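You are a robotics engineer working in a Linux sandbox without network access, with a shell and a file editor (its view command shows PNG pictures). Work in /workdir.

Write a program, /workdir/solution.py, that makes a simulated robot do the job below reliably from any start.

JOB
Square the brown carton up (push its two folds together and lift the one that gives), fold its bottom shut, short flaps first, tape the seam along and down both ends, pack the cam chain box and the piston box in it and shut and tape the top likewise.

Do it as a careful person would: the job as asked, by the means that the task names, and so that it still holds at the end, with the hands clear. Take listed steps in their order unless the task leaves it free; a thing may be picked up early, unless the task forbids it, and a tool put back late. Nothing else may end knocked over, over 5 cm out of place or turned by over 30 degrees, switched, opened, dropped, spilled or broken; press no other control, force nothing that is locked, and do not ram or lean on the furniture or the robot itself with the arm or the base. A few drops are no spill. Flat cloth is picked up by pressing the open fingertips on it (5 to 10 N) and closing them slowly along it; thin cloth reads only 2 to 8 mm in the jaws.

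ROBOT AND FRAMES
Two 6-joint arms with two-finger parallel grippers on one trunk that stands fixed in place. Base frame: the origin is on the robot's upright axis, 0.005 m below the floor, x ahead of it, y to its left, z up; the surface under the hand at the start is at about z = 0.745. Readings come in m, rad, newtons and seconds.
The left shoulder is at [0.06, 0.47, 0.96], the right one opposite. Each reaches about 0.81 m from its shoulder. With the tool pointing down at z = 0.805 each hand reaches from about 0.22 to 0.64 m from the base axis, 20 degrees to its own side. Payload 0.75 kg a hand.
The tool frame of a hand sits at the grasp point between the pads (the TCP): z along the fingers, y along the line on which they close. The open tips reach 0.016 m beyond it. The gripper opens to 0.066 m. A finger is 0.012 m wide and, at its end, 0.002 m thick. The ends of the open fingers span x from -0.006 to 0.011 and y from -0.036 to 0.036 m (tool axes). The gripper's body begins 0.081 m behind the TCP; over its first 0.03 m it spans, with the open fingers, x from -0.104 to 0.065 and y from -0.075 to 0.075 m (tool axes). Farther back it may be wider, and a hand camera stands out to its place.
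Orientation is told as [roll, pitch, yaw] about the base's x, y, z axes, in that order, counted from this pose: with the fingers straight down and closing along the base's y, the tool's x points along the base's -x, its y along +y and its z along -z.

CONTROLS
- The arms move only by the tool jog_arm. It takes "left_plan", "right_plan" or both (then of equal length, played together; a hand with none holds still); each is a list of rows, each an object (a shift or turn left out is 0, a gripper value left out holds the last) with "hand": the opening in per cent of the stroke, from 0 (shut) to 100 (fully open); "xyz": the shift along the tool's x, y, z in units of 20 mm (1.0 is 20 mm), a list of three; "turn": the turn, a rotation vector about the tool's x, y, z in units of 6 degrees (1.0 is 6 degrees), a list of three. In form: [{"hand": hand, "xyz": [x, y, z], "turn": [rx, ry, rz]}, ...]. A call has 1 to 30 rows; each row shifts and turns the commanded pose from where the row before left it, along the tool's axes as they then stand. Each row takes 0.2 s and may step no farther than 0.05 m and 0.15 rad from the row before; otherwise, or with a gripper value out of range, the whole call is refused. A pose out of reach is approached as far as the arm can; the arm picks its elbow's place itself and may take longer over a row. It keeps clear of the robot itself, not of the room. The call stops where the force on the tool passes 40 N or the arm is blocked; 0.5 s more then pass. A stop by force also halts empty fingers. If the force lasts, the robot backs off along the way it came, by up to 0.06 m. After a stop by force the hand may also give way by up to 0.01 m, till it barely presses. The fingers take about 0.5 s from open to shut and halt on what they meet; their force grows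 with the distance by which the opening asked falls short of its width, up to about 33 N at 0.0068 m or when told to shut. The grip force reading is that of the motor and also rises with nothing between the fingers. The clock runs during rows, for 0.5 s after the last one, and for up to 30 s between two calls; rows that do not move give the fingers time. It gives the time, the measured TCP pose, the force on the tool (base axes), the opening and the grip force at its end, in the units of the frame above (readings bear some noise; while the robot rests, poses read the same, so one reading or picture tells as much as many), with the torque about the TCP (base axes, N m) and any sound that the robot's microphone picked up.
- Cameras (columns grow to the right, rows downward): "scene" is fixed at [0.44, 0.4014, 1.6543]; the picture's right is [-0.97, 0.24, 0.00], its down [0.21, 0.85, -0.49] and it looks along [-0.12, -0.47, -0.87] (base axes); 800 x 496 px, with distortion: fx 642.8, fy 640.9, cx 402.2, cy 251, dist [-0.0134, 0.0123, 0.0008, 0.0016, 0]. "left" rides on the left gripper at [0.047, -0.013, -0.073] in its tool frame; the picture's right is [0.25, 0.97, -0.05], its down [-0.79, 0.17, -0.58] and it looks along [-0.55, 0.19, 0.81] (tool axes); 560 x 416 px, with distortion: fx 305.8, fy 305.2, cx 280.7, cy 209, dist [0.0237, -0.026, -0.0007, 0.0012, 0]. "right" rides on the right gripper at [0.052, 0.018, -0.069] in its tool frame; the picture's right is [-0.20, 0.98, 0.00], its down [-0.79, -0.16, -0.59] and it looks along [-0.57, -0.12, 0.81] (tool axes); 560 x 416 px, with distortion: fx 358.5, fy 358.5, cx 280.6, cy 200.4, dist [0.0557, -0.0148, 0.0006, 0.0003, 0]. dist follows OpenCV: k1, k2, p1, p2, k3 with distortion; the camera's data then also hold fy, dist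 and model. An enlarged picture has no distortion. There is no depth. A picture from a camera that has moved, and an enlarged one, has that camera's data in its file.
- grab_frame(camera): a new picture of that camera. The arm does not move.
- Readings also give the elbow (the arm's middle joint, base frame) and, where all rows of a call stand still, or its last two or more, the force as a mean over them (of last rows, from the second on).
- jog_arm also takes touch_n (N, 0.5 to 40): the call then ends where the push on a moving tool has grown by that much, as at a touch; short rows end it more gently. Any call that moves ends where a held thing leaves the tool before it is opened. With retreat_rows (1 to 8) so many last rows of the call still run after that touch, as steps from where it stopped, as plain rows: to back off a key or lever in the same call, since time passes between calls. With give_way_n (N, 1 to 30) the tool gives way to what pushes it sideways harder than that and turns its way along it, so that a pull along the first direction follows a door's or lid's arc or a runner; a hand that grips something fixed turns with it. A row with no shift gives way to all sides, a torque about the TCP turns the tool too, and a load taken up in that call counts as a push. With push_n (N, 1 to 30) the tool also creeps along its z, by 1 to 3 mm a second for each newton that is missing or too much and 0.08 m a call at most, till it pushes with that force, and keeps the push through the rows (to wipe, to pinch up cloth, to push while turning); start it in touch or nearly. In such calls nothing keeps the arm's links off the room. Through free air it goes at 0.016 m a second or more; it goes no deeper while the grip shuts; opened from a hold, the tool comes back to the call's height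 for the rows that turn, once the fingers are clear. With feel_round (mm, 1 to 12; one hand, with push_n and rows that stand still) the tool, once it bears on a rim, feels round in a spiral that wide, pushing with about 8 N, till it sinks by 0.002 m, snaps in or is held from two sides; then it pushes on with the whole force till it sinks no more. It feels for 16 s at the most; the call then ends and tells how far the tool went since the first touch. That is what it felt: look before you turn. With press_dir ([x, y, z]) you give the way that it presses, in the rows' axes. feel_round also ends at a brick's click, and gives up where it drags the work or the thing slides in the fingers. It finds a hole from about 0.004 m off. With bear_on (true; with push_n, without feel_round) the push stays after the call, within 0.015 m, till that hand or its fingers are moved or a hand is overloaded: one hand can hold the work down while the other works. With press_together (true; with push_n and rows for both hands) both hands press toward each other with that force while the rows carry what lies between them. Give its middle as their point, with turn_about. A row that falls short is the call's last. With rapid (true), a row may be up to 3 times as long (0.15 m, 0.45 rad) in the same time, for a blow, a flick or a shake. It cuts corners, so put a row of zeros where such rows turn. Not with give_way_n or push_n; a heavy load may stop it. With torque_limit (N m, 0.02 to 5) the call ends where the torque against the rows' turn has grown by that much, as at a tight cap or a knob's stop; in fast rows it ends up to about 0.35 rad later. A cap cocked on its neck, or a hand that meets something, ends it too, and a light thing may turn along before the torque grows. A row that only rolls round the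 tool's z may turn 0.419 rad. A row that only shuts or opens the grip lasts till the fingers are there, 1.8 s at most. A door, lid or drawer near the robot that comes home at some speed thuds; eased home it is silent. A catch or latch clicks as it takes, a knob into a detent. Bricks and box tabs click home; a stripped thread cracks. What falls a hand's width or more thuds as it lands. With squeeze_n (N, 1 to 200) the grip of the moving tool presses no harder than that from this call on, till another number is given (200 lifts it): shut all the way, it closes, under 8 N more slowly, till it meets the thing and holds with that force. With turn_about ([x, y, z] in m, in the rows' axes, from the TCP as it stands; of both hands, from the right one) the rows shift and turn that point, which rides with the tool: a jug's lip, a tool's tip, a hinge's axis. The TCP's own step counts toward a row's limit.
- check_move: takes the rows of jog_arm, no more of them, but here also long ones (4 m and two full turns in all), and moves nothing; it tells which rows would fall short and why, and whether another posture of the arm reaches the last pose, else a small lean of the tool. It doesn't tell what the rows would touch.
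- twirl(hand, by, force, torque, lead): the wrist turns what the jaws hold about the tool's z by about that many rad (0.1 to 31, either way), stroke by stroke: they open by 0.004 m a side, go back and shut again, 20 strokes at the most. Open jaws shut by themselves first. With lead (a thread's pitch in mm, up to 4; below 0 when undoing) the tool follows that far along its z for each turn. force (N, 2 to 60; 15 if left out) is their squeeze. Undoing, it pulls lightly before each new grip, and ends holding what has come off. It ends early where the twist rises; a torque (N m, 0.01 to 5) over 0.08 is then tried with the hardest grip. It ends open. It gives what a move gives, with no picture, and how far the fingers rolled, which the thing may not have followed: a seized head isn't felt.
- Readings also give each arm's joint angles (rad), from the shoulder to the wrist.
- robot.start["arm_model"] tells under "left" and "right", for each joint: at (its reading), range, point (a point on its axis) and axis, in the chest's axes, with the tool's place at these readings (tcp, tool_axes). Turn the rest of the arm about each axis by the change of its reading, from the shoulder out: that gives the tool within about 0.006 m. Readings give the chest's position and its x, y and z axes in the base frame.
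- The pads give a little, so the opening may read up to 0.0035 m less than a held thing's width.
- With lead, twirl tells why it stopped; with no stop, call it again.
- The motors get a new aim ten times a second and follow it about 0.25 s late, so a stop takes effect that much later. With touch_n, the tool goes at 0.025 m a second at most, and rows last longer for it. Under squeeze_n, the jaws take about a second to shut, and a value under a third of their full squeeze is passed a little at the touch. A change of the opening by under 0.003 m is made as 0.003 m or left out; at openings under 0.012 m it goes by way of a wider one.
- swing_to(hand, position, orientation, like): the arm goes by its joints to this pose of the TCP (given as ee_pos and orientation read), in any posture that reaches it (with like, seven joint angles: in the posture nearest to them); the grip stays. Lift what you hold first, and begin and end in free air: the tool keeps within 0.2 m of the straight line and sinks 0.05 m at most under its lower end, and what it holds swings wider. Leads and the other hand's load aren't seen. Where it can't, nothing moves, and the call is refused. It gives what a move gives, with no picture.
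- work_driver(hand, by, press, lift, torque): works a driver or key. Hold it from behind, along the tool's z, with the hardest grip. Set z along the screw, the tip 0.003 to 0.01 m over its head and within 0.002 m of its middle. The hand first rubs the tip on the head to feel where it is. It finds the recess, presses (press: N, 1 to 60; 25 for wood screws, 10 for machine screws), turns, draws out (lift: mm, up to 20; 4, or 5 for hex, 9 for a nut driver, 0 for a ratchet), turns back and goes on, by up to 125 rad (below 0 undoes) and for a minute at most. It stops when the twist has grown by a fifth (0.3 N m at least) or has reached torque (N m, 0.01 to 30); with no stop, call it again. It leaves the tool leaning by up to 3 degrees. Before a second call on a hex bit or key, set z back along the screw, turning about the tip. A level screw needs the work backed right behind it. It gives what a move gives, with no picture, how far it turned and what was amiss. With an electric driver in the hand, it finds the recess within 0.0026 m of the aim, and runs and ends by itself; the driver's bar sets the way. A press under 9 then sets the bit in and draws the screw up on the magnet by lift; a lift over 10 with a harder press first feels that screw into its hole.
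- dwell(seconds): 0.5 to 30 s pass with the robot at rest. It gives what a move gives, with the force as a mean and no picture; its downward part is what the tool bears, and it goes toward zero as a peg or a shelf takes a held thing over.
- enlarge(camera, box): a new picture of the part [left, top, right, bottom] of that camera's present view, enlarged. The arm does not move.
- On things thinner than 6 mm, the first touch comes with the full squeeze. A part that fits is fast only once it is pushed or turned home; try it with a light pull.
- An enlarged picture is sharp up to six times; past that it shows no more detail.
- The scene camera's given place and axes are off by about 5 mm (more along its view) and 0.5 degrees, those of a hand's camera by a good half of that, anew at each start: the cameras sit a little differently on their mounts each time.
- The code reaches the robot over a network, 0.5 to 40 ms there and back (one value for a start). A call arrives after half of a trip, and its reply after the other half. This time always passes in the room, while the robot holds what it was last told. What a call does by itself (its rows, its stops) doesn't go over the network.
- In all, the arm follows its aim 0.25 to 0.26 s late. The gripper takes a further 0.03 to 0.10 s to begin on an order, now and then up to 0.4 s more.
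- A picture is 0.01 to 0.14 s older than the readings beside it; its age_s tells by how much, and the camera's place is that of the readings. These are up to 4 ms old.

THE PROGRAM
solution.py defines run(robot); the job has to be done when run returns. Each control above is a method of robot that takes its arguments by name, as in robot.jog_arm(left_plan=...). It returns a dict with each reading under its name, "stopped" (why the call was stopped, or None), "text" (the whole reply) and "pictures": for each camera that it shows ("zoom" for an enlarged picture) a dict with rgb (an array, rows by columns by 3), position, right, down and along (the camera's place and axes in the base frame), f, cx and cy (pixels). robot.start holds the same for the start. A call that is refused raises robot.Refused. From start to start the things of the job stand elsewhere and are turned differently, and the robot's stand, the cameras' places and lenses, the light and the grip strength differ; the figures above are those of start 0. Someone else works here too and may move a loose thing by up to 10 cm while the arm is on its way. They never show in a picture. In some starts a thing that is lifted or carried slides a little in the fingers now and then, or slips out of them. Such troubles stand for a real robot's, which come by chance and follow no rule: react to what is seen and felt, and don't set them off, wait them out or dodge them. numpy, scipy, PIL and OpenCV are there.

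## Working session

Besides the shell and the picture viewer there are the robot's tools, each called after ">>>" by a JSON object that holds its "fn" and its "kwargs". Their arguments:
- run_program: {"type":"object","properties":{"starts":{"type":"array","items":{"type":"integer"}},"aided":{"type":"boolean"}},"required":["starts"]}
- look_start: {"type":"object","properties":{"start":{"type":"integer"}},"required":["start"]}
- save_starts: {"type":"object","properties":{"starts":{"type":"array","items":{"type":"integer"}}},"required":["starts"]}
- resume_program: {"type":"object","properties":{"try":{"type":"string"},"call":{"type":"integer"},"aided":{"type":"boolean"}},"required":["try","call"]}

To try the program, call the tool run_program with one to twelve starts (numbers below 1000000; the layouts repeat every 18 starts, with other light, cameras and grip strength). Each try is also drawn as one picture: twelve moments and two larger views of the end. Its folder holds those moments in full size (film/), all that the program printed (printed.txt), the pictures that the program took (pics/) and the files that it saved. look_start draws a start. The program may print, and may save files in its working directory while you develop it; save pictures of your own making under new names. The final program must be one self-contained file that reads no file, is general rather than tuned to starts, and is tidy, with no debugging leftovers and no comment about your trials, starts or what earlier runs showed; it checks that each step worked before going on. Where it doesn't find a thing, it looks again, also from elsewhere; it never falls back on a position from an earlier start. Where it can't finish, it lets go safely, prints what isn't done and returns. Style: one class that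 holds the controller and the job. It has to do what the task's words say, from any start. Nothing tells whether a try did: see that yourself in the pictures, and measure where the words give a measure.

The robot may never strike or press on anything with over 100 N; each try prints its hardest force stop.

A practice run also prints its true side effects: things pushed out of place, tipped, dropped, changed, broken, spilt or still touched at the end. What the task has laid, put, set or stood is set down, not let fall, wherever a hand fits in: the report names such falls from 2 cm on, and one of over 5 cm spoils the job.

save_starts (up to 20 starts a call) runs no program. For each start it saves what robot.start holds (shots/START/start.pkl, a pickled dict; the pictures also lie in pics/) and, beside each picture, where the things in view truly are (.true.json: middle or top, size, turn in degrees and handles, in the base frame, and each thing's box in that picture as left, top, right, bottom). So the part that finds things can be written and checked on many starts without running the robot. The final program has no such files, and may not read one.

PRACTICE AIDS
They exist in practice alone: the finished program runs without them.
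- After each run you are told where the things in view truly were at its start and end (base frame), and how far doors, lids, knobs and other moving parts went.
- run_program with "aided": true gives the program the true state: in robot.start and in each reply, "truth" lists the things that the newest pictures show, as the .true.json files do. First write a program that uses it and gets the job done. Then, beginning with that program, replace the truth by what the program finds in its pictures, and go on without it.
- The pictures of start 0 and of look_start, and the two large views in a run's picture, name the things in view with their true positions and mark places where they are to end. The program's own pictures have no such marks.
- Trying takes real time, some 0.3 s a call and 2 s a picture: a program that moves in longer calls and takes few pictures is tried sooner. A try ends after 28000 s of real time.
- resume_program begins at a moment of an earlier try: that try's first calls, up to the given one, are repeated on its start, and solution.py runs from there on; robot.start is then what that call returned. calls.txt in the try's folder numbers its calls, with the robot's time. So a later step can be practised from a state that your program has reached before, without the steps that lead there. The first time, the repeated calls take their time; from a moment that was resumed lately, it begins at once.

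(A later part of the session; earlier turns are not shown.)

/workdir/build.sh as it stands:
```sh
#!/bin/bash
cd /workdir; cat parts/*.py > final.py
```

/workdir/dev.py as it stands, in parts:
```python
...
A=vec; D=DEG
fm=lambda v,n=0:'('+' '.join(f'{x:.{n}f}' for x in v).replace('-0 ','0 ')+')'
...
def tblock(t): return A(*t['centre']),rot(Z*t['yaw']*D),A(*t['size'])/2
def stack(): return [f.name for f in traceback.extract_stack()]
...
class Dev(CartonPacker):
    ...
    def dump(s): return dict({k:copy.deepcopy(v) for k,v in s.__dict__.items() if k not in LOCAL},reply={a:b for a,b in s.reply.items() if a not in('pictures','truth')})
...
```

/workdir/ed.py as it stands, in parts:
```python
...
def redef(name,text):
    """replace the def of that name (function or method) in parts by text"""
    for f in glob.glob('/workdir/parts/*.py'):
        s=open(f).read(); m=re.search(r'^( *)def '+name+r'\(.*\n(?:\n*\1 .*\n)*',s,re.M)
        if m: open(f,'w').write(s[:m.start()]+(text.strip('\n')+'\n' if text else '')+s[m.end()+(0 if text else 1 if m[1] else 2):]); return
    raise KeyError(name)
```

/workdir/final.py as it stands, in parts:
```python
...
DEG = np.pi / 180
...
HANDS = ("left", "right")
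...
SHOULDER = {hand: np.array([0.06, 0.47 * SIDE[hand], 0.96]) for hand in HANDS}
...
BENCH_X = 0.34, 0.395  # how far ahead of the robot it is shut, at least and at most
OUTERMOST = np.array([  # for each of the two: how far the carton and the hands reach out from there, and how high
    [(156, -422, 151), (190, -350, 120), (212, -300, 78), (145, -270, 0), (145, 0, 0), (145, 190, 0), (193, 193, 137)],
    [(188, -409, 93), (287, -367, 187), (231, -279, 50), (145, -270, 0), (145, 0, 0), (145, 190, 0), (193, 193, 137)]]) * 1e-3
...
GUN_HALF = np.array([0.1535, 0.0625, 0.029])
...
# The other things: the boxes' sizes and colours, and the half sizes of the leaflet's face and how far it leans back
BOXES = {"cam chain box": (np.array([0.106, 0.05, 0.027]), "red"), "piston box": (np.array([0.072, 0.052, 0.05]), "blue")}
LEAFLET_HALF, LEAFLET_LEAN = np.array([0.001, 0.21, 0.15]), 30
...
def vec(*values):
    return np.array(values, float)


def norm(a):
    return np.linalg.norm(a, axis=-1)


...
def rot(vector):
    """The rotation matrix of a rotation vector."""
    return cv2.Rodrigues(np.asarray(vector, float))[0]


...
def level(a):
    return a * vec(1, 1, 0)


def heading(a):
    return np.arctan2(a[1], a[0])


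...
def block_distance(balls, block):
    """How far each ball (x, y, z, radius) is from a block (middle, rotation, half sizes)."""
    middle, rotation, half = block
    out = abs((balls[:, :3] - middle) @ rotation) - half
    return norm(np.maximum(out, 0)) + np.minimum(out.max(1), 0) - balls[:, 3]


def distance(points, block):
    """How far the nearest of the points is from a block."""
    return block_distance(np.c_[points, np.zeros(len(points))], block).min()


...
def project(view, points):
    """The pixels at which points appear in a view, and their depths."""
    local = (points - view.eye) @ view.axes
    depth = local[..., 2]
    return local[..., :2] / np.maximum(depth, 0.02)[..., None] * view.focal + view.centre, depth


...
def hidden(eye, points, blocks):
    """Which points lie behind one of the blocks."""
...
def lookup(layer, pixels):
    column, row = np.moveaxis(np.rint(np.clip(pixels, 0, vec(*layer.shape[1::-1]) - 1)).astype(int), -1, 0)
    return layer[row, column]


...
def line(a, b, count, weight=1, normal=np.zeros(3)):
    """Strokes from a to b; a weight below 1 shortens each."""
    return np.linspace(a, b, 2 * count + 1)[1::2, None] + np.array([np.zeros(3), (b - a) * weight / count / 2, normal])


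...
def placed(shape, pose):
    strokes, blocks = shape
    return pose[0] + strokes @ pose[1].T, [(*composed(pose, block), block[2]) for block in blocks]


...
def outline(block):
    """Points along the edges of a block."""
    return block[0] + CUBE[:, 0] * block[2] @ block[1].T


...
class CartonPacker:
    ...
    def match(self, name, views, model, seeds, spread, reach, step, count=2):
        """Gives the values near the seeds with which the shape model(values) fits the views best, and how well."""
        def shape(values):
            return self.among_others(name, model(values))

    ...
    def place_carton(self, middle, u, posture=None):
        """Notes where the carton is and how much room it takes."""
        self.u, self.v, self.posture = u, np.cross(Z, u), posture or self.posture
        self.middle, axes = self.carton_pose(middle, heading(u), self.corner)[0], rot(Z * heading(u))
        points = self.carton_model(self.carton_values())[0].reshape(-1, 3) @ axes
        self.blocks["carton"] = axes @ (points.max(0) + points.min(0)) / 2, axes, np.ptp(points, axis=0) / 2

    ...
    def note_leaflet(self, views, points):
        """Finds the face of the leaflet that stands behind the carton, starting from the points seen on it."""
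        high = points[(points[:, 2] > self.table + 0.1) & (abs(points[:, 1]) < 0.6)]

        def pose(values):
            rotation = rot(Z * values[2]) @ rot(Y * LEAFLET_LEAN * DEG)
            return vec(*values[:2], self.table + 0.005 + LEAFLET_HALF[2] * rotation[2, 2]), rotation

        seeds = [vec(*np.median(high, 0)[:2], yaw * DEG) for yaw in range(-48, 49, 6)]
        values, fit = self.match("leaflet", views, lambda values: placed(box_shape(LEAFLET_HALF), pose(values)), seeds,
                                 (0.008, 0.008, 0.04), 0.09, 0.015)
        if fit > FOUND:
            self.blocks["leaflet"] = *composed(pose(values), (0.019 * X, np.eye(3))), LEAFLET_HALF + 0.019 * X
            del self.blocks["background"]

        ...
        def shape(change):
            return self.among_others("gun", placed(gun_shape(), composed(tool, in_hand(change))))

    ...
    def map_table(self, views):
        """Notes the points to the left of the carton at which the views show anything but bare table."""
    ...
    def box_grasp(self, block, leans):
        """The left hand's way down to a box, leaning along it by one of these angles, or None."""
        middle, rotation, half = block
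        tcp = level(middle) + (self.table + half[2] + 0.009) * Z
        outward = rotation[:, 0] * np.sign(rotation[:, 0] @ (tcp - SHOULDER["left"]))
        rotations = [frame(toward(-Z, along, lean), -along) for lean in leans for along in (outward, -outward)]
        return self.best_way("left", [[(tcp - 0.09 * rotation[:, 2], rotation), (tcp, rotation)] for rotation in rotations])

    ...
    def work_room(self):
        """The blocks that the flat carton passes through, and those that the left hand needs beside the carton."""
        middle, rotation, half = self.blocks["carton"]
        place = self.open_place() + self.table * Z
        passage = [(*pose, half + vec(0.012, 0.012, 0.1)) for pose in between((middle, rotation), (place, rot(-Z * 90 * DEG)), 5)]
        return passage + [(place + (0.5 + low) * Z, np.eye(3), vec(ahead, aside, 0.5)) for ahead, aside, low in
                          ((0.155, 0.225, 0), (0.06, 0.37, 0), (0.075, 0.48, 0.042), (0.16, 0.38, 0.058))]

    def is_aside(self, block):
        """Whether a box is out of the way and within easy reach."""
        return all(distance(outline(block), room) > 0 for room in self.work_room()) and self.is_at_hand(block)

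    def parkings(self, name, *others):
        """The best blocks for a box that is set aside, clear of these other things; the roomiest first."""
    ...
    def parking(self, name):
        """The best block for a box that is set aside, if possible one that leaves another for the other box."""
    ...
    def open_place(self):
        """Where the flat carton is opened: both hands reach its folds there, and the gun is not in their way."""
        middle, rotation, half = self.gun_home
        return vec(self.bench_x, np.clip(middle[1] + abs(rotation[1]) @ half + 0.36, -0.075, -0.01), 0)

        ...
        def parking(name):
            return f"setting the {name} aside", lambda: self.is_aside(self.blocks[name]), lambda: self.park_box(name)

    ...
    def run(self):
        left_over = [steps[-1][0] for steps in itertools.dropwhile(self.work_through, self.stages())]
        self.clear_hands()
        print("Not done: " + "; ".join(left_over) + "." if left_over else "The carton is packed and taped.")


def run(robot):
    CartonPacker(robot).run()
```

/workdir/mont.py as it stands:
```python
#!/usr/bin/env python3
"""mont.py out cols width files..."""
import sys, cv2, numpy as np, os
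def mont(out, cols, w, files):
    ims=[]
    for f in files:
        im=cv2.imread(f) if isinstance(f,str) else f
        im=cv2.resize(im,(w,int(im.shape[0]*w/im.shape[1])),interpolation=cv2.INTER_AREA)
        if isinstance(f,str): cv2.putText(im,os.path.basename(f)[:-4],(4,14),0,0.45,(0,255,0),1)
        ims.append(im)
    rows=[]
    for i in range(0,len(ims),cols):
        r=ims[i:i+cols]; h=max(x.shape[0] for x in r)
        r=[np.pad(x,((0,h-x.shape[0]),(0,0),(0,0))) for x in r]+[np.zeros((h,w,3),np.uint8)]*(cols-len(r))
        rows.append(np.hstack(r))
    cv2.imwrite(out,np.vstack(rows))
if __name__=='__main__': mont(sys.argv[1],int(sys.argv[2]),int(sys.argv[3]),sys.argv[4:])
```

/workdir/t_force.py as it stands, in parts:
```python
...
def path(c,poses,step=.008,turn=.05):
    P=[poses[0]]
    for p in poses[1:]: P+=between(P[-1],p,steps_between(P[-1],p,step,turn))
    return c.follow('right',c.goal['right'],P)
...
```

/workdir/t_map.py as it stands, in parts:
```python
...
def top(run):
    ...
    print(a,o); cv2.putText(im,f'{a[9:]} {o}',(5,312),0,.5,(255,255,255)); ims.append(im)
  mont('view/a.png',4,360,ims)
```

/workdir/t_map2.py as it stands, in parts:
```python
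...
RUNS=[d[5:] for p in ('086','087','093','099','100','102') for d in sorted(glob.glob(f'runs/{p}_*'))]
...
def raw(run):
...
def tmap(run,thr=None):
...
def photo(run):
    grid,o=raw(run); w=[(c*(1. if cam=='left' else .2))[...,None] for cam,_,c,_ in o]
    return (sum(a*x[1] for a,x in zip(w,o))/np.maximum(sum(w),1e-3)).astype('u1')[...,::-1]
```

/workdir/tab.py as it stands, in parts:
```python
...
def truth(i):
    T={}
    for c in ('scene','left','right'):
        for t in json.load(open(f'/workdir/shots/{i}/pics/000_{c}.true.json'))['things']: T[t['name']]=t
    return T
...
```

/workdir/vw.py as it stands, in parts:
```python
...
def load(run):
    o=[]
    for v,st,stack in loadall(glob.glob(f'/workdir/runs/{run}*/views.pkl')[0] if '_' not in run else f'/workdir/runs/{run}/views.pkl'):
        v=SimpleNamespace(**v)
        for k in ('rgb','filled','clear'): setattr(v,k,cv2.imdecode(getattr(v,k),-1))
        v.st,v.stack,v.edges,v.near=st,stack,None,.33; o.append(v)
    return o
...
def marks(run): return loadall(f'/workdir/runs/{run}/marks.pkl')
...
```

```bash
cd /workdir; cat > t_corner.py <<'E'
from t_map2 import *
res={}
for r in sorted(RUNS,key=lambda r:int(r[9:])%18):
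    V,st=top(r); c=ctl(st); t=time.time()
    for v in V: v.edges=None; v.near=.33
    rim=np.vstack([line(0*X,.35*X,35),line(0*X,-.8*Y,40,.5)]),[]
    seeds=[vec(.3,.53,yaw*DEG) for yaw in np.arange(-21,22,1.5)]
    values,fit=c.match('table',V,lambda v: placed(rim,(vec(*v[:2],c.table),rot(Z*v[2]))),seeds,(.005,.005,.02),.21,.01,2)
    res.setdefault(int(r[9:])%18,[]).append((values-A(*st.get("gauge",np.zeros(3))[:2],0),fit,r))
for L,o in res.items(): print(L,' '.join(fm([*v[:2]*1e3,v[2]/D])+f'{f*100:.0f}' for v,f,_ in o))
print(time.time()-t); pickle.dump(res,open('/tmp/corners.pkl','wb'))
E
time python3 t_corner.py
```

```text
0 (291 544 -11)94 (298 549 -11)94 (297 549 -11)92
1 (340 375 -7)92 (339 373 -7)93 (339 371 -7)95 (339 372 -7)91
2 (189 543 -0)77 (204 546 -2)69 (199 548 -3)73
3 (296 563 -5)95 (296 565 -5)85 (294 565 -5)85 (296 563 -5)92
4 (340 525 -10)93 (341 525 -10)94 (342 524 -10)93 (342 526 -10)97
5 (235 530 -1)93 (239 641 -1)93 (235 528 -1)94
6 (194 545 0)71 (278 647 4)44 (194 547 0)79 (192 543 0)81 (192 540 0)70
7 (351 411 -14)88 (349 403 -14)94 (353 424 -14)89 (351 422 -14)84 (349 404 -14)93 (348 402 -14)93
8 (170 531 5)94 (174 531 5)95 (470 329 11)24 (173 533 5)91 (172 532 5)93 (172 532 5)89
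9 (318 331 1)42 (203 539 2)87 (196 641 2)95
10 (298 615 -13)89 (312 675 -13)89
11 (298 650 15)46 (284 684 15)52 (296 662 13)34
12 (244 409 -1)51 (246 615 -1)91 (247 614 -1)93
13 (201 546 1)93 (198 548 2)95 (199 548 1)95 (205 320 1)54
14 (263 558 -4)96 (263 559 -4)96
15 (411 590 -13)93 (411 591 -13)86
16 (300 573 -9)88 (299 573 -9)93 (300 574 -9)92
17 (404 496 -13)95 (402 496 -13)91 (402 496 -13)90 (403 496 -13)90
2.3724007606506348
real	2m3.988s
user	2m3.176s
sys	0m1.184s
```

```bash
cd /workdir; python3 - <<E
from t_map2 import *
res=pickle.load(open('/tmp/corners.pkl','rb'))
sel=[res[5][1],res[6][1],res[8][2],res[9][0],res[9][2],res[10][1],res[11][0],res[12][0]]
ims=[]
for v,f,r in sel:
    V,st=top(r); im=bgr(V[0]); cv2.putText(im,r[9:],(10,30),0,1,(0,255,0),2); ims.append(im)
mont('view/a.png',4,380,ims)
E
```

```text
(no output)
```

View /workdir/view/a.png

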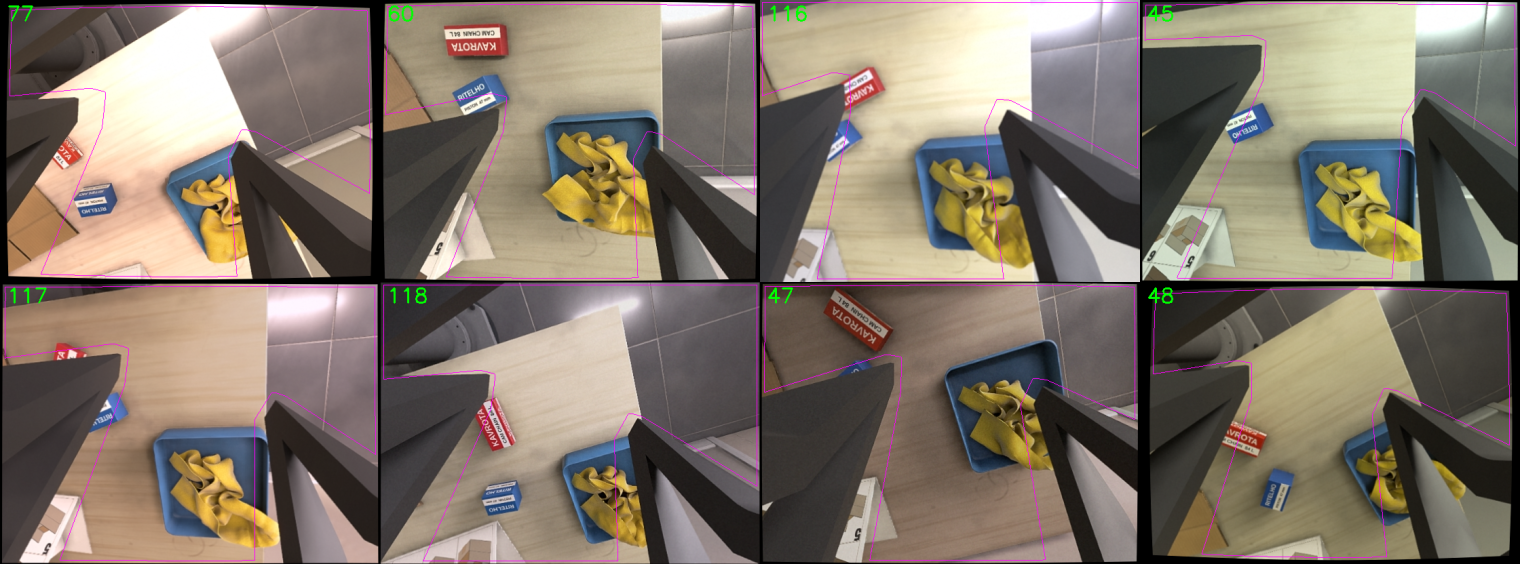

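```bash
cd /workdir; cat >> t_map2.py <<'E'
CORNER={0:(298,549,-11),1:(339,373,-7.5),2:(192,544,-1),3:(295,563,-5),4:(341,525,-10),5:(235,529,-1),6:(194,545,0),7:(349,403,-14),8:(171,531,5),9:(200,538,2),10:(297,615,-13),11:(298,651,15),12:(246,613,-1),13:(199,548,1.5),14:(263,558,-4),15:(411,590,-12.5),16:(300,574,-9),17:(403,496,-13)}
def inside(run,grid):
    x,y,a=CORNER[int(run[9:])%18]; p=(grid-A(x,y,0)/1e3)@rot(Z*a*D); return np.minimum(p[...,0],-p[...,1])
def overlay(r,layers,text=''):
    im=cv2.resize(photo(r),None,fx=4,fy=4,interpolation=cv2.INTER_LINEAR)
    for m,col in layers:
        for i,j in zip(*np.nonzero(m)): im[4*i+1:4*i+3,4*j+1:4*j+3]=col
    im=np.ascontiguousarray(im[::-1,::-1]); cv2.putText(im,f"{r[9:]} L{int(r[9:])%18} {text}",(150,232),0,.5,(255,255,255),2); return im
def tub(run):
    L=int(run[9:])%18; f=f'/tmp/tub_{L}.pkl'
    if not os.path.exists(f): pickle.dump(next(filter(None,(TT(marks(r)[-1],'tub') for r in RUNS if int(r[9:])%18==L)),None),open(f,'wb'))
    t=pickle.load(open(f,'rb')); return t and tblock(t)
E
cat > t_flood.py <<'E'
from t_map2 import *
M=np.array([[1,0,0],[-1,1,.4],[0,-1,0]])
def flood(run,thr,k=5,vote=.4):
    grid,o=raw(run); stepped=seen=0
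    for cam,rgb,clear,covered in o:
        colour=np.log(rgb+12.)@M; K=np.ones((3,3),'u1'); clear=cv2.erode(np.uint8(clear),K)>0
        stepped,seen=stepped+(clear&~(cv2.dilate(np.uint8(covered),K)>0)&(norm(cv2.morphologyEx(colour,cv2.MORPH_GRADIENT,K))>thr)),seen+clear
    even=cv2.erode(np.uint8(cv2.medianBlur(np.uint8(stepped<vote*seen),3)),np.ones((k,k)))
    lab=cv2.connectedComponents(even,connectivity=4)[1]; best=np.bincount(lab[20:40,:25].ravel(),even[20:40,:25].ravel()).argmax()
    return cv2.dilate(np.uint8(lab==best),np.ones((k+2,k+2)))>0
def score(r,free):
    grid=raw(r)[0]; d=inside(r,grid); zone=(grid[...,0]>.28)&(grid[...,0]<.62)&(grid[...,1]>.15)&(grid[...,1]<.62); t=block_distance(np.c_[grid.reshape(-1,3)+.02*Z,np.zeros(grid.size//3)],tub(r)).reshape(d.shape)
    return (zone&free&((d<-.02)|(t<-.01))).sum(),(zone&~free&(d>.02)&(t>.03)).sum()
if __name__=='__main__':
    S=np.array([score(r,~tmap(r)) for r in RUNS]); print('old',np.sort(S[:,0])[::-1][:14],np.sort(S[:,1])[::-1][:14])
    for thr in (.06,.08,.1,.13):
        for vote in (.4,.6):
            S=np.array([score(r,flood(r,thr,5,vote)) for r in RUNS]); print(thr,vote,np.sort(S[:,0])[::-1][:14],np.sort(S[:,1])[::-1][:14])
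E
time python3 t_flood.py
```

```text
old [527 338 338 319 222 219 191 163 157 149 140 102  87  67] [208 194 187 162 155 146 128 127 122  98  87  86  83  55]
0.06 0.4 [335 332 317   1   0   0   0   0   0   0   0   0   0   0] [304 260 218 209 125 122 104 104  96  90  70  67  58  52]
0.06 0.6 [337 332 317  19   3   3   2   1   0   0   0   0   0   0] [283 129  57  46  44  43  39  38  35  33  32  32  30  29]
0.08 0.4 [338 338 333   1   0   0   0   0   0   0   0   0   0   0] [116 110  84  69  40  38  36  28  27  27  24  23  22  22]
0.08 0.6 [338 338 333  24   3   3   2   1   0   0   0   0   0   0] [62 38 36 33 25 21 19 17 16 16 15 14 13 12]
0.1 0.4 [338 338 335   1   0   0   0   0   0   0   0   0   0   0] [77 60 36 34 30 24 22 22 21 21 19 18 13 11]
0.1 0.6 [520 338 338 335 165  84  60  29   5   3   2   1   0   0] [35 34 29 19 18 16 12 12 11  9  8  7  7  6]
0.13 0.4 [338 338 335  69  16   1   0   0   0   0   0   0   0   0] [72 30 28 27 26 21 20 15 15 14 12 12 10  8]
0.13 0.6 [582 369 338 338 335 176  96  69  62  29  20  18   6   6] [30 26 23 15 14 13 11  8  6  6  5  5  5  5]
real	0m2.960s
user	0m2.151s
sys	0m0.329s
```

```bash
cd /workdir; python3 - <<E
from t_flood import *
R=[(r,flood(r,.09)) for r in RUNS]; S={r:score(r,f) for r,f in R}
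sel=sorted(R,key=lambda t:-S[t[0]][0])[:3]+sorted(R,key=lambda t:-S[t[0]][1])[:9]+[t for t in R if t[0][9:] in('134','152','76','115','61','133','127','70')]
mont('view/a.png',5,300,[overlay(r,[(~f,(0,0,255))],'%d %d'%S[r]) for r,f in sel])
E
```

```text
(no output)
```

View /workdir/view/a.png

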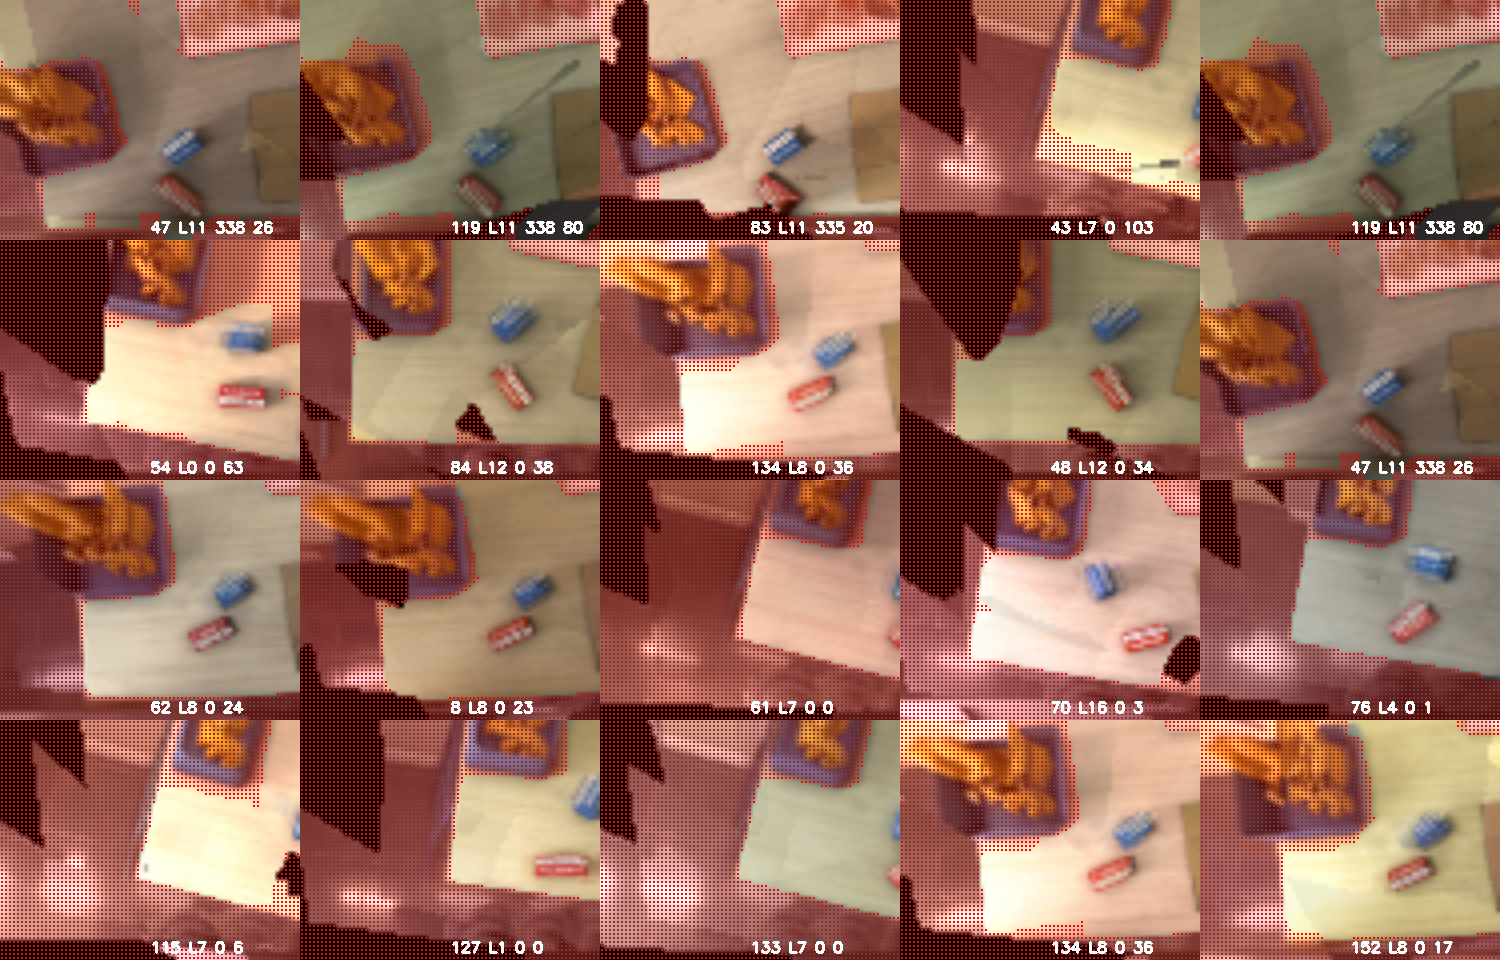

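```bash
cd /workdir; cat dry.py; python3 - <<E
from t_map2 import *
LAY={}
for L in range(18):
    T={}
    for r in [r for r in RUNS if int(r[9:])%18==L]:
        st=top(r)[1]
        for k in ('brown carton','chain box','piston box','gun','leaflet','tub','t-shirt'):
            t=TT(st,k)
            if t and k not in T: T[k]=A(*t['centre'],t.get('yaw',0))
        if 'leaflet' in st['blocks']: lf=st['blocks']['leaflet']
    if 'leaflet' not in T: T['leaflet']=A(*lf[0],heading(lf[1][:,1])/D-180); T['nol']=1
    if 'tub' not in T: b=tub(f'000_start{L}'); T['tub']=A(*b[0],heading(b[1][:,0])/D)
    LAY[L]=T; x,y,a=CORNER[L]; R=rot(Z*a*D); o=A(x,y,0)/1e3
    print(L,CORNER[L],' '.join(k[:3]+fm([*((T[k][:3]-o)@R)[:2]*1e3,T[k][3]-a]) for k in ('brown carton','chain box','piston box','gun','leaflet','tub','t-shirt') if k in T),'*'*('nol' in T))
pickle.dump(LAY,open('layouts.pkl','wb'))
E
```

```text
"""python3 dry.py RUN[:CALL] | stN ... : kinematic dry run of solution.py (reach, path and clearance only) from a mark (default: the first)."""
import sys,os,runpy,shutil
sys.path.insert(0,'/workdir'); os.system('/workdir/build.sh')
from dev import *
out=sys.stdout; PICS=pickle.load(open('/workdir/shots/0/start.pkl','rb'))['pictures']
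def dry(state,tag):
    st=state['reply']
    class Robot:
        Refused=ZeroDivisionError; start=dict(st,pictures=PICS); t=st['time_s']; op={h:st[h+'_opening'] for h in HANDS}
        def __getattr__(s,name):
            def f(**kw):
                r=dict(st); s.t+=1; r['time_s']=s.t; r['stopped']=None; r['text']=''; c=s.c; r['pictures']=dict(PICS,zoom=None)
                for h in HANDS:
                    q=c.goal[h]-c.offset[h]; p,R=forward(DRAWN_BASE[h],q); r[h+'_ee_pos']=p.tolist(); r[h+'_orientation']=Rotation.from_matrix(R@TOOL_DOWN).as_euler('xyz').tolist()
                    r[h+'_joint angles']=np.insert(q*JOINT_SIGN[h],2,0).tolist()
                    for row in kw.get(h+'_plan',[]): s.op[h]=row.get('hand',s.op[h]/.00066)*.00066
                    r[h+'_opening']=s.op[h]
                return r
            return f
    Robot.state=state; w=f'/tmp/dry_start{state["start"]}'; shutil.rmtree(w,ignore_errors=True); os.makedirs(w); os.chdir(w)
    try: runpy.run_path('/workdir/solution.py')['run'](Robot()); print(tag,'ok',';'.join(re.sub(r'@.*LOW','',l[5:]).strip() for l in open('log.txt') if 'LOW' in l),file=out)
    except Exception as e:
        e=e.__cause__ or e; print(tag,'FAILED',repr(e),[f'{f.name}:{f.lineno}' for f in traceback.extract_tb(e.__traceback__) if 'dev.py' not in f.filename],file=out)
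    out.flush()
for a in sys.argv[1:]:
    if a[:2]=='st': dry(pickle.load(open(f'/tmp/st_{a[2:]}.pkl','rb')),a); continue
    run,_,call=a.partition(':')
    for d in sorted(glob.glob(f'/workdir/runs/{run}'+'*'*('_' not in run))):
        if not os.path.exists(d+'/marks.pkl'): continue
        M=loadall(d+'/marks.pkl')
        if call: t=[float(l.split()[1]) for l in open(d+'/calls.txt') if l.split()[0]==call][0]; M=[x for x in M if abs(x['reply']['time_s']-t)<.06]
        dry(M[0],d.split('/')[-1])
0 (298, 549, -11) bro(195 -657 -86) cha(131 -382 -83) pis(267 -364 97) gun(296 -1021 36) lea(512 -684 -108) tub(379 -106 -89) t-s(426 -1274 11) 
1 (339, 373, -7.5) bro(239 -605 -118) cha(72 -264 98) pis(242 -327 158) gun(247 -1043 34) lea(529 -637 -100) tub(388 -109 -90) 
2 (192, 544, -1) bro(115 -700 -86) cha(147 -364 -94) pis(278 -359 -122) gun(291 -1063 10) lea(501 -653 -83) tub(379 -118 -92) t-s(364 -1287 1) 
3 (295, 563, -5) bro(193 -655 -75) cha(106 -373 -69) pis(307 -309 -111) gun(240 -1058 20) lea(602 -702 -90) tub(390 -106 -90) t-s(414 -1276 5) 
4 (341, 525, -10) bro(147 -656 -88) cha(97 -296 134) pis(240 -322 88) gun(294 -1051 11) lea(546 -632 -106) tub(385 -109 -90) t-s(418 -1278 10) 
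5 (235, 529, -1) bro(198 -627 -86) cha(97 -382 6) pis(251 -379 -107) gun(279 -1045 -8) lea(560 -622 -94) tub(384 -109 -90) t-s(410 -1278 1) 
6 (194, 545, 0) bro(198 -627 -64) cha(85 -333 -91) pis(185 -331 114) gun(267 -1054 9) lea(557 -598 -77) tub(320 -94 -85) t-s(447 -1256 0) 
7 (349, 403, -14) bro(215 -610 -98) cha(125 -412 143) pis(226 -384 -2) gun(236 -1085 -1) lea(549 -695 -104) tub(385 -112 -91) t-s(402 -1281 14) 
8 (171, 531, 5) bro(193 -641 -86) cha(160 -324 -71) pis(256 -384 120) gun(228 -1038 26) lea(597 -701 -90) tub(379 -107 -90) t-s(415 -1275 -5) 
9 (200, 538, 2) bro(220 -655 -87) cha(138 -398 151) pis(221 -327 -71) gun(345 -1018 10) lea(532 -673 -93) tub(382 -108 -90) t-s(417 -1276 -2) 
10 (297, 615, -13) bro(179 -709 -82) cha(153 -318 181) pis(327 -368 -97) gun(320 -1044 -11) lea(517 -624 -85) tub(388 -111 -90) t-s(419 -1278 13) 
11 (298, 651, 15) bro(-93 -668 -100) cha(-133 -336 -144) pis(-29 -385 110) gun(25 -1073 -2) lea(265 -668 -96) tub(110 -109 -90) t-s(131 -1278 -15) 
12 (246, 613, -1) bro(233 -695 -105) cha(140 -394 37) pis(294 -387 131) gun(275 -1081 1) lea(542 -606 -101) tub(385 -108 -90) t-s(413 -1277 1) 
13 (199, 548, 1.5) bro(154 -652 -64) cha(117 -417 -178) pis(233 -389 170) gun(305 -1039 20) lea(599 -622 -76) tub(396 -111 -92) t-s(403 -1280 -2) 
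14 (263, 558, -4) bro(175 -687 -83) cha(132 -352 -98) pis(239 -318 -28) gun(249 -1046 -10) lea(564 -724 -97) tub(385 -107 -90) t-s(418 -1276 4) 
15 (411, 590, -12.5) bro(173 -679 -72) cha(113 -350 26) pis(250 -387 162) gun(324 -1035 22) lea(520 -614 -86) tub(382 -110 -90) t-s(415 -1279 12) 
16 (300, 574, -9) bro(222 -691 -69) cha(122 -430 112) pis(239 -303 31) gun(333 -1043 -15) lea(567 -651 -82) tub(396 -115 -91) t-s(398 -1285 9) 
17 (403, 496, -13) bro(185 -608 -81) cha(175 -393 -79) pis(277 -351 133) gun(236 -1040 19) lea(604 -703 -90) tub(387 -109 -90) t-s(419 -1277 13) 
```

```bash
cd /workdir; cat ed.py; python3 - <<'E'
from ed import *
redef('map_table','''    def map_table(self, views):
        """Notes the points to the left of the carton that are not bare table, which ends at the first step in its colour."""
        grid = np.stack(np.meshgrid(np.arange(0.15, 0.75, 0.01), np.arange(0, 0.75, 0.01), [self.table], indexing="ij"), -1)[:, :, 0]
        loose = [(middle, axes, half + 0.025) for middle, axes, half in (self.blocks[name] for name in ("carton", *BOXES))]
        steps = seen = 0
        for view in views:
            pixels = project(view, grid)[0]
            covered, clear = hidden(view.eye, grid.reshape(-1, 3), loose).reshape(grid.shape[:2]), cv2.erode(lookup(view.clear, pixels), None)
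            colour = np.log(lookup(cv2.blur(view.rgb, (5, 5)), pixels) + 12.0) @ np.array([[1, 0, 0], [-1, 1, 0.4], [0, -1, 0]])
            steps, seen = steps + clear * ~covered * (norm(cv2.morphologyEx(colour, cv2.MORPH_GRADIENT, None)) > 0.1), seen + clear
        even = cv2.erode(cv2.medianBlur(np.uint8(steps < 0.4 * seen), 3), np.ones((5, 5)))  # narrow gaps in an edge are shut
        patches = cv2.connectedComponents(even, connectivity=4)[1]
        bare = patches == np.bincount(patches.ravel(), (even * (grid[..., 1] < 0.25)).ravel()).argmax()
        self.taken = KDTree(level(grid[cv2.dilate(np.uint8(bare), np.ones((7, 7))) == 0]))
''')
E
cat > t_map3.py <<'E'
"""new map_table on all recorded surveys: errors and parking options"""
from t_flood import *
for r in sorted(RUNS,key=lambda r:int(r[9:])%18)[int(sys.argv[1])::2]:
    V,st=top(r); c=ctl(st); c.map_table(V); grid=raw(r)[0]; free=c.taken.query(level(grid))[0]>.001; o=''
    for n in list(BOXES)[::-1]:
        if not c.is_aside(c.blocks[n]):
            try: k=len(c.parkings(n,next(b for b in BOXES if b!=n))); c.blocks[n]=b=c.parking(n)
            except RuntimeError as e: o+=' NO ROOM'; continue
            o+=f' {n[0]}{k}'+fm(b[0][:2]*1e3)+f'e{inside(r,outline(b)).min()*1e3:.0f}t{distance(outline(b),tub(r))*1e3:.0f}'
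    print(int(r[9:])%18,r[9:],*score(r,free),o,flush=True)
E
(python3 t_map3.py 0 > /tmp/a0 & sleep 3; python3 t_map3.py 1 > /tmp/a1; wait); cat /tmp/a0 /tmp/a1 | sort -n
```

```text
"""from ed import rep: exact, unique replacement in parts/*.py or dev.py"""
import glob,re
def rep(a,b,files=None):
    F=[f for f in files or glob.glob('/workdir/parts/*.py')+['/workdir/dev.py'] if a in open(f).read()]
    assert len(F)==1 and open(F[0]).read().count(a)==1,(F,a[:60])
    s=open(F[0]).read(); open(F[0],'w').write(s.replace(a,b))
def redef(name,text):
    """replace the def of that name (function or method) in parts by text"""
    for f in glob.glob('/workdir/parts/*.py'):
        s=open(f).read(); m=re.search(r'^( *)def '+name+r'\(.*\n(?:\n*\1 .*\n)*',s,re.M)
        if m: open(f,'w').write(s[:m.start()]+(text.strip('\n')+'\n' if text else '')+s[m.end()+(0 if text else 1 if m[1] else 2):]); return
    raise KeyError(name)
0 108 0 7  p80(535 135)e277t105 c80(445 255)e158t63
0 54 0 32  p80(460 375)e108t44 c32(445 270)e154t60
0 72 0 6  p80(535 135)e277t105 c80(445 270)e154t60
1 109 0 0  p80(520 195)e122t44 c3(535 285)e35t27
1 127 0 0  p80(520 195)e122t43 c5(535 285)e35t27
1 55 0 0  p80(520 195)e123t44 c5(535 285)e35t27
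1 73 0 0  p80(520 195)e121t43 c2(535 285)e35t27
2 110 0 6  p80(490 210)e273t75 c80(340 330)e97t62
2 56 0 3  p80(490 210)e272t75 c80(340 330)e97t62
2 74 0 11  p80(490 210)e273t75 c80(340 330)e98t62
3 111 0 0  c80(430 360)e100t66
3 39 0 0  c80(430 360)e100t67
3 57 0 5  c80(430 360)e100t66
3 75 0 0  c80(430 360)e100t66
4 112 0 0  p80(535 195)e204t43 c80(445 330)e77t78
4 40 0 0  p80(520 195)e189t50 c80(445 330)e78t78
4 58 0 0  p80(535 195)e204t43 c80(445 330)e78t78
4 76 0 0  p80(535 195)e204t43 c80(445 330)e77t78
5 113 0 4  p80(520 195)e249t85 c80(340 330)e55t109
5 59 0 4  p80(520 195)e249t85 c80(340 330)e55t109
5 77 0 9  p80(520 195)e249t85 c80(340 330)e54t109
6 114 0 4  p80(520 210)e290t115 c28(340 345)e90t27
6 132 0 3  p80(520 210)e290t114 c27(340 345)e90t27
6 42 0 2  p80(520 210)e290t114 c30(340 345)e90t27
6 60 0 9  p80(520 210)e289t115 c26(340 345)e90t27
6 78 0 5  p80(520 210)e289t115 c30(340 345)e90t27
7 115 0 4  p8(520 285)e45t49 NO ROOM
7 133 0 0  p55(520 195)e127t24 c6(520 285)e30t28
7 151 0 0  p64(520 195)e128t24 c4(535 285)e40t17
7 43 0 4  p52(520 195)e133t27 c2(520 300)e29t35
7 61 0 0  p65(520 195)e128t24 c5(520 285)e31t28
7 79 0 0  p49(520 210)e118t31 c2(520 300)e29t35
8 116 0 20  p39(580 225)e301t95 c70(355 405)e112t42
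8 134 0 29  p15(595 225)e302t95 c32(340 405)e101t55
8 152 0 13  p47(580 225)e301t94 c28(340 405)e101t55
8 170 0 19  p34(595 225)e299t92 c80(355 405)e112t42
8 62 0 22  p36(580 225)e301t94 c73(355 405)e112t42
8 8 0 22  p36(580 240)e286t79 c73(355 405)e112t42
9 117 0 3  p19(580 225)e285t69 c80(340 390)e78t75
9 45 0 8  p13(595 225)e286t69 c80(340 390)e78t75
9 63 0 6  p19(595 225)e286t69 c80(355 390)e95t62
10 118 0 6  c80(445 330)e159t49
10 64 0 7  c80(415 390)e109t49
11 119 338 77  p80(520 285)e76t157
11 47 338 24  p80(520 285)e76t157
11 83 335 18  p80(520 285)e76t157
12 102 0 8  c80(370 360)e72t88
12 48 0 34  c80(370 360)e71t92
12 84 0 36  c80(400 375)e99t60
13 103 0 0  p63(580 240)e277t64 c80(340 405)e80t85
13 103 0 0  p63(580 240)e277t64 c80(340 405)e80t85
13 121 0 0  p59(580 225)e292t80 c80(340 405)e80t85
13 67 0 0  p57(580 240)e277t64 c80(340 405)e80t85
14 104 0 0  p80(520 225)e239t83 c80(355 360)e48t110
14 50 0 0  p80(520 225)e239t84 c80(370 375)e66t100
15 105 0 0  p80(535 330)e134t44 c80(565 210)e178t83
15 69 0 0  p80(580 195)e213t88 c80(505 315)e102t86
16 106 1 0  p61(520 240)e230t45 c80(370 390)e44t139
16 52 0 21  p33(520 240)e230t44 c80(370 390)e44t138
16 70 0 3  p11(355 495)e31t190 c80(445 390)e110t62
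17 107 0 0  p80(550 210)e166t40 c80(490 330)e71t103
17 125 0 0  p80(565 195)e182t35 c80(490 300)e80t98
17 53 0 0  p80(565 195)e182t35 c80(490 300)e80t98
17 71 0 0  p80(565 285)e140t32 c80(475 390)e37t124
```

```bash
cd /workdir; python3 - <<E
from t_map2 import *
LAY=pickle.load(open('layouts.pkl','rb')); rows=[]
for L,T in LAY.items():
    a=T['tub'][3]+90; R=rot(Z*a*D); o=level(T['tub'][:3])-R@A(.385,-.109,0)
    f=lambda k:A(*((T[k][:3]-o)@R)[:2]*1e3,T[k][3]-a)
    st=top(next(r for r in RUNS if int(r[9:])%18==L))[1]; m=(st['middle']-o)@R; lf=st['blocks']['leaflet']; l=(lf[0]-o)@R
    print(L,'robot',fm([*(-o@R)[:2]*1e3,-a]),'flat',fm([*m[:2]*1e3,f('brown carton')[2]]),'abs',fm(st['middle']*1e3),'leaf',fm([*l[:2]*1e3,heading(lf[1][:,1])/D-90-a]),*[fm(f(k)) for k in ('chain box','piston box','gun')],'x%.0f'%(st['bench_x']*1e3))
E
```

```text
0 robot (-190 -589 10) flat (191 -746 -87) abs (348 -221 752) leaf (497 -695 -19) (132 -381 -84) (269 -365 96) (286 -1023 35) x340
1 robot (-287 -420 8) flat (204 -680 -117) abs (451 -326 755) leaf (529 -631 -10) (71 -266 99) (241 -328 158) (253 -1043 35) x395
2 robot (-161 -557 3) flat (147 -786 -84) abs (296 -245 746) leaf (516 -640 9) (162 -363 -92) (293 -353 -120) (329 -1056 12) x375
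3 robot (-250 -589 5) flat (212 -734 -75) abs (447 -184 742) leaf (594 -697 0) (101 -376 -69) (302 -312 -111) (235 -1061 20) x395
4 robot (-244 -576 10) flat (152 -741 -88) abs (361 -231 746) leaf (542 -630 -16) (97 -296 134) (240 -322 88) (294 -1051 11) x385
5 robot (-225 -533 1) flat (204 -712 -86) abs (425 -187 749) leaf (554 -623 -5) (98 -382 6) (252 -378 -107) (280 -1045 -8) x395
6 robot (-166 -513 -5) flat (249 -707 -69) abs (431 -157 750) leaf (573 -628 9) (130 -327 -96) (230 -333 109) (249 -1061 4) x395
7 robot (-234 -483 15) flat (216 -692 -97) abs (381 -318 754) leaf (556 -683 -12) (131 -413 144) (231 -383 -1) (253 -1084 0) x395
8 robot (-211 -516 -5) flat (200 -730 -86) abs (428 -178 754) leaf (594 -706 -0) (166 -326 -71) (261 -385 120) (234 -1039 26) x395
9 robot (-216 -531 -2) flat (229 -743 -87) abs (453 -196 747) leaf (532 -676 -3) (141 -399 151) (223 -327 -71) (347 -1018 10) x395
10 robot (-154 -664 13) flat (192 -791 -82) abs (308 -201 743) leaf (513 -620 5) (151 -316 181) (324 -366 -97) (317 -1042 -11) x340
11 robot (-182 -551 -15) flat (171 -745 -100) abs (391 -95 742) leaf (537 -659 -6) (141 -336 -144) (246 -384 110) (300 -1073 -2) x395
12 robot (-235 -618 1) flat (205 -777 -105) abs (437 -167 746) leaf (532 -605 -11) (140 -394 37) (294 -388 131) (275 -1082 1) x395
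13 robot (-213 -556 -0) flat (200 -724 -62) abs (413 -168 750) leaf (596 -599 17) (114 -422 -176) (229 -391 172) (318 -1039 21) x395
14 robot (-224 -577 4) flat (187 -773 -83) abs (396 -225 754) leaf (561 -723 -7) (131 -353 -98) (238 -320 -28) (248 -1048 -10) x395
15 robot (-275 -658 12) flat (189 -760 -72) abs (433 -196 736) leaf (507 -617 2) (114 -346 26) (250 -385 162) (319 -1034 21) x395
16 robot (-209 -618 10) flat (254 -759 -68) abs (431 -220 754) leaf (561 -631 10) (116 -428 113) (232 -300 32) (338 -1037 -14) x395
17 robot (-283 -574 13) flat (197 -693 -81) abs (442 -223 736) leaf (598 -703 0) (172 -393 -79) (275 -351 133) (234 -1040 19) x395
```

```bash
cd /workdir; cat > synth.py <<'E'
"""synthetic layouts drawn like the 18 real ones: state(n)"""
from dev import *
BASES=[pickle.load(open(f,'rb')) for f in sorted(glob.glob('/workdir/runs/100_*/marks.pkl'))]
def as_ctl(st,cls=CartonPacker):
    c=cls.__new__(cls); c.__dict__.update(copy.deepcopy(st)); return c
def state(n):
    g=np.random.default_rng(n); U=lambda m,h:m+h*g.uniform(-1,1); c=as_ctl(BASES[n%len(BASES)]); z=c.table
    a=U(0,15)*D; R=rot(-Z*a); o=-R@A(U(-.22,.075),np.clip(g.normal(-.55,.065),-.69,-.41),0)
    at=lambda x,y,h,yaw:(o+R@A(x,y,0)+(z+h)*Z,R@rot(Z*yaw*D))
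    tub=(*at(.385,-.109,.033,-90),A(.0925,.103,.033))
    while True:
        m,Rc=at(U(.2,.06),U(-.735,.06),0,U(-90,30)); c.place_carton(m,Rc[:,0])
        m,Rl=at(U(.55,.06),U(-.66,.065),.125,U(0,20)); B=c.blocks; B['leaflet']=m,Rl@rot(Y*30*D),LEAFLET_HALF+.019*X
        B['cam chain box']=*at(U(.125,.06),U(-.35,.085),.0135,U(0,180)),BOXES['cam chain box'][0]/2
        B['piston box']=*at(U(.27,.06),U(-.345,.055),.025,U(0,180)),BOXES['piston box'][0]/2
        B['gun']=*at(U(.29,.06),U(-1.05,.04),.029,U(10,27)),GUN_HALF
        T=[B[k] for k in ('carton','leaflet','gun',*BOXES)]+[tub]
        if all(distance(outline(p),(q[0],q[1],q[2]+.03*Z*(q is not B['leaflet'])))>.012 for p in T for q in T if p is not q): break
    grid=np.stack(np.meshgrid(np.arange(0.15,0.75,0.01),np.arange(0,0.75,0.01),[z],indexing="ij"),-1).reshape(-1,3); p=(grid-o)@R; balls=np.c_[grid+.02*Z,0*grid[:,0]]
    foot=level(m)+z*Z,Rl,A(.1,.22,.1)
    c.taken=KDTree(level(grid[(np.minimum(p[:,0],-p[:,1])<.003)|(block_distance(balls,tub)<.018)|(block_distance(balls,foot)<.01)]))
    c.gun_home=B['gun']; B.pop('background',0)
    for share in np.linspace(1,0,12):
        c.bench_x=np.interp(share,(0,1),BENCH_X); om=(1-share)*OUTERMOST[0]+share*OUTERMOST[1]
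        if distance(np.vstack(np.linspace(.5*om,om,8))+vec(c.bench_x,0,z),B['leaflet'])>.02: break
    c.truth=dict(tub=tub,table=(o,R)); c.start=1000+n
    return vars(c)
def plan_view(c,extra=(),text=''):
    im=np.full((260,560,3),255,'u1'); px=lambda P:np.c_[(.75-P[:,1])*340,(.85-P[:,0])*340].astype(int)
    def rect(b,col): cv2.polylines(im,[cv2.convexHull(px(outline(b)))],True,col)
    for p in px(c.taken.data): im[p[1],p[0]]=120
    for k in ('carton','leaflet','gun',*BOXES): rect(c.blocks[k],(0,160,0))
    rect(c.truth['tub'],(255,0,0)); o,R=c.truth['table']; cv2.polylines(im,[px(o+np.array([.7*X,0*X,-1.4*Y])@R.T)],False,(0,0,0))
    for b in c.work_room()[-5:]: rect(b,(0,200,255))
    for b in extra: rect(b,(0,0,255))
    cv2.putText(im,text,(5,255),0,.5,(0,0,0)); return im
E
cat > t_synpark.py <<'E'
import os; os.system('/workdir/build.sh')
from synth import *
for n in range(*map(int,sys.argv[1:])):
    c=as_ctl(state(n)); o=''; t=time.time(); O,R=c.truth['table']
    for k in list(BOXES)[::-1]:
        if not c.is_aside(c.blocks[k]):
            if c.box_grasp(c.blocks[k],(18,0,30,42)) is None: o+=' UNREACHABLE'
            try: c.blocks[k]=b=c.parking(k)
            except RuntimeError as e: o+=f' NOROOM {k[0]}'; continue
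            p=(outline(b)-O)@R; o+=f' {k[0]}'+fm(b[0][:2]*1e3)+f"e{min(p[:,0].min(),-p[:,1].max())*1e3:.0f}t{distance(outline(b),c.truth['tub'])*1e3:.0f}w{min(distance(outline(b),r) for r in c.work_room())*1e3:.0f}"
    print(n,fm([*O[:2]*1e3,heading(R[:,0])/D]),'x%.0f'%(c.bench_x*1e3),o,f'{time.time()-t:.0f}s',flush=True)
E
python3 - <<E
from t_map2 import *
print(tub('000_start8')[2])
E
(timeout 560 python3 t_synpark.py 0 120 2 > /tmp/a0 & sleep 3; timeout 560 python3 t_synpark.py 1 120 2 > /tmp/a1; wait); cat /tmp/a0 /tmp/a1 | wc -l; cat /tmp/a0 /tmp/a1 | sort -n | grep "NOROOM\|UNREA"
```

```text
[0.0995 0.1105 0.0325]
120
0 (290 489 -4) x395  UNREACHABLE p(565 180)e255t55w7 c(445 330)e111t62w8 5s
4 (314 380 -13) x395  UNREACHABLE NOROOM p NOROOM c 3s
13 (256 447 -11) x385  NOROOM p c(340 330)e47t120w9 4s
26 (258 476 0) x395  UNREACHABLE p(565 180)e262t60w7 c(355 330)e42t131w9 6s
27 (297 459 -6) x395  NOROOM p c(445 330)e86t68w8 5s
31 (386 440 -12) x395  UNREACHABLE p(535 300)e63t62w8 c(520 195)e126t46w12 5s
46 (397 495 -12) x395  UNREACHABLE p(550 285)e145t50w8 c(475 390)e41t126w15 6s
56 (342 396 -7) x395  UNREACHABLE p(520 195)e149t43w8 UNREACHABLE c(520 300)e48t40w9 5s
57 (267 425 -6) x395  NOROOM p c(355 330)e40t129w9 5s
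59 (190 417 -3) x365  NOROOM p c(340 330)e49t73w8 4s
66 (314 526 -13) x395  NOROOM p c(430 345)e97t74w8 5s
69 (233 401 -2) x395  NOROOM p c(340 330)e36t117w10 4s
74 (315 447 -12) x395  NOROOM p c(445 330)e59t76w8 5s
76 (223 457 -9) x350  NOROOM p c(370 345)e61t66w15 4s
77 (271 374 -9) x395  UNREACHABLE NOROOM p NOROOM c 3s
79 (391 449 -13) x395  UNREACHABLE p(535 195)e155t52w8 c(490 315)e51t107w15 6s
80 (363 547 -7) x395  UNREACHABLE p(565 180)e202t108w7 c(445 330)e55t120w8 6s
89 (198 473 -2) x385  NOROOM p c(340 330)e92t80w9 5s
93 (326 404 -15) x395  p(520 285)e38t26w8 NOROOM c 5s
95 (167 409 -1) x365  NOROOM p c(340 330)e46t52w8 4s
98 (281 461 -13) x355  NOROOM p c(355 345)e45t129w15 5s
100 (289 456 -10) x395  NOROOM p c(370 345)e46t130w15 5s
105 (176 409 -4) x375  NOROOM p c(340 330)e35t57w8 4s
106 (409 429 -14) x395  UNREACHABLE p(565 285)e71t56w8 c(520 195)e108t60w12 5s
108 (274 375 -11) x395  NOROOM p NOROOM c 3s
110 (318 409 -13) x390  UNREACHABLE NOROOM p NOROOM c 3s
118 (272 494 -13) x365  NOROOM p c(340 330)e45t121w8 5s
```

```bash
cd /workdir; sed -i 's/A(.0925,.103,.033)/A(.0995,.1105,.033)/' synth.py; python3 - <<E
from synth import *
from mont import mont
ims=[]
for n in (0,4,13,27,57,59,66,69,74,76,89,95,98,105,108):
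    c=as_ctl(state(n)); ims.append(plan_view(c,text=f'{n} x{c.bench_x:.3f} y{c.open_place()[1]:.3f} '+' '.join(f"{norm(level(c.blocks['piston box'][0]-SHOULDER[h])):.2f}" for h in HANDS)))
mont('view/a.png',3,500,ims)
print(np.sort([norm(level(state(n)['blocks']['piston box'][0]-SHOULDER['left'])) for n in range(120)])[-22:].round(3))
E
```

```text
[0.6   0.602 0.606 0.621 0.622 0.623 0.625 0.627 0.629 0.63  0.635 0.642 0.643 0.651 0.664 0.685 0.694 0.696 0.71  0.711 0.743 0.745]
```

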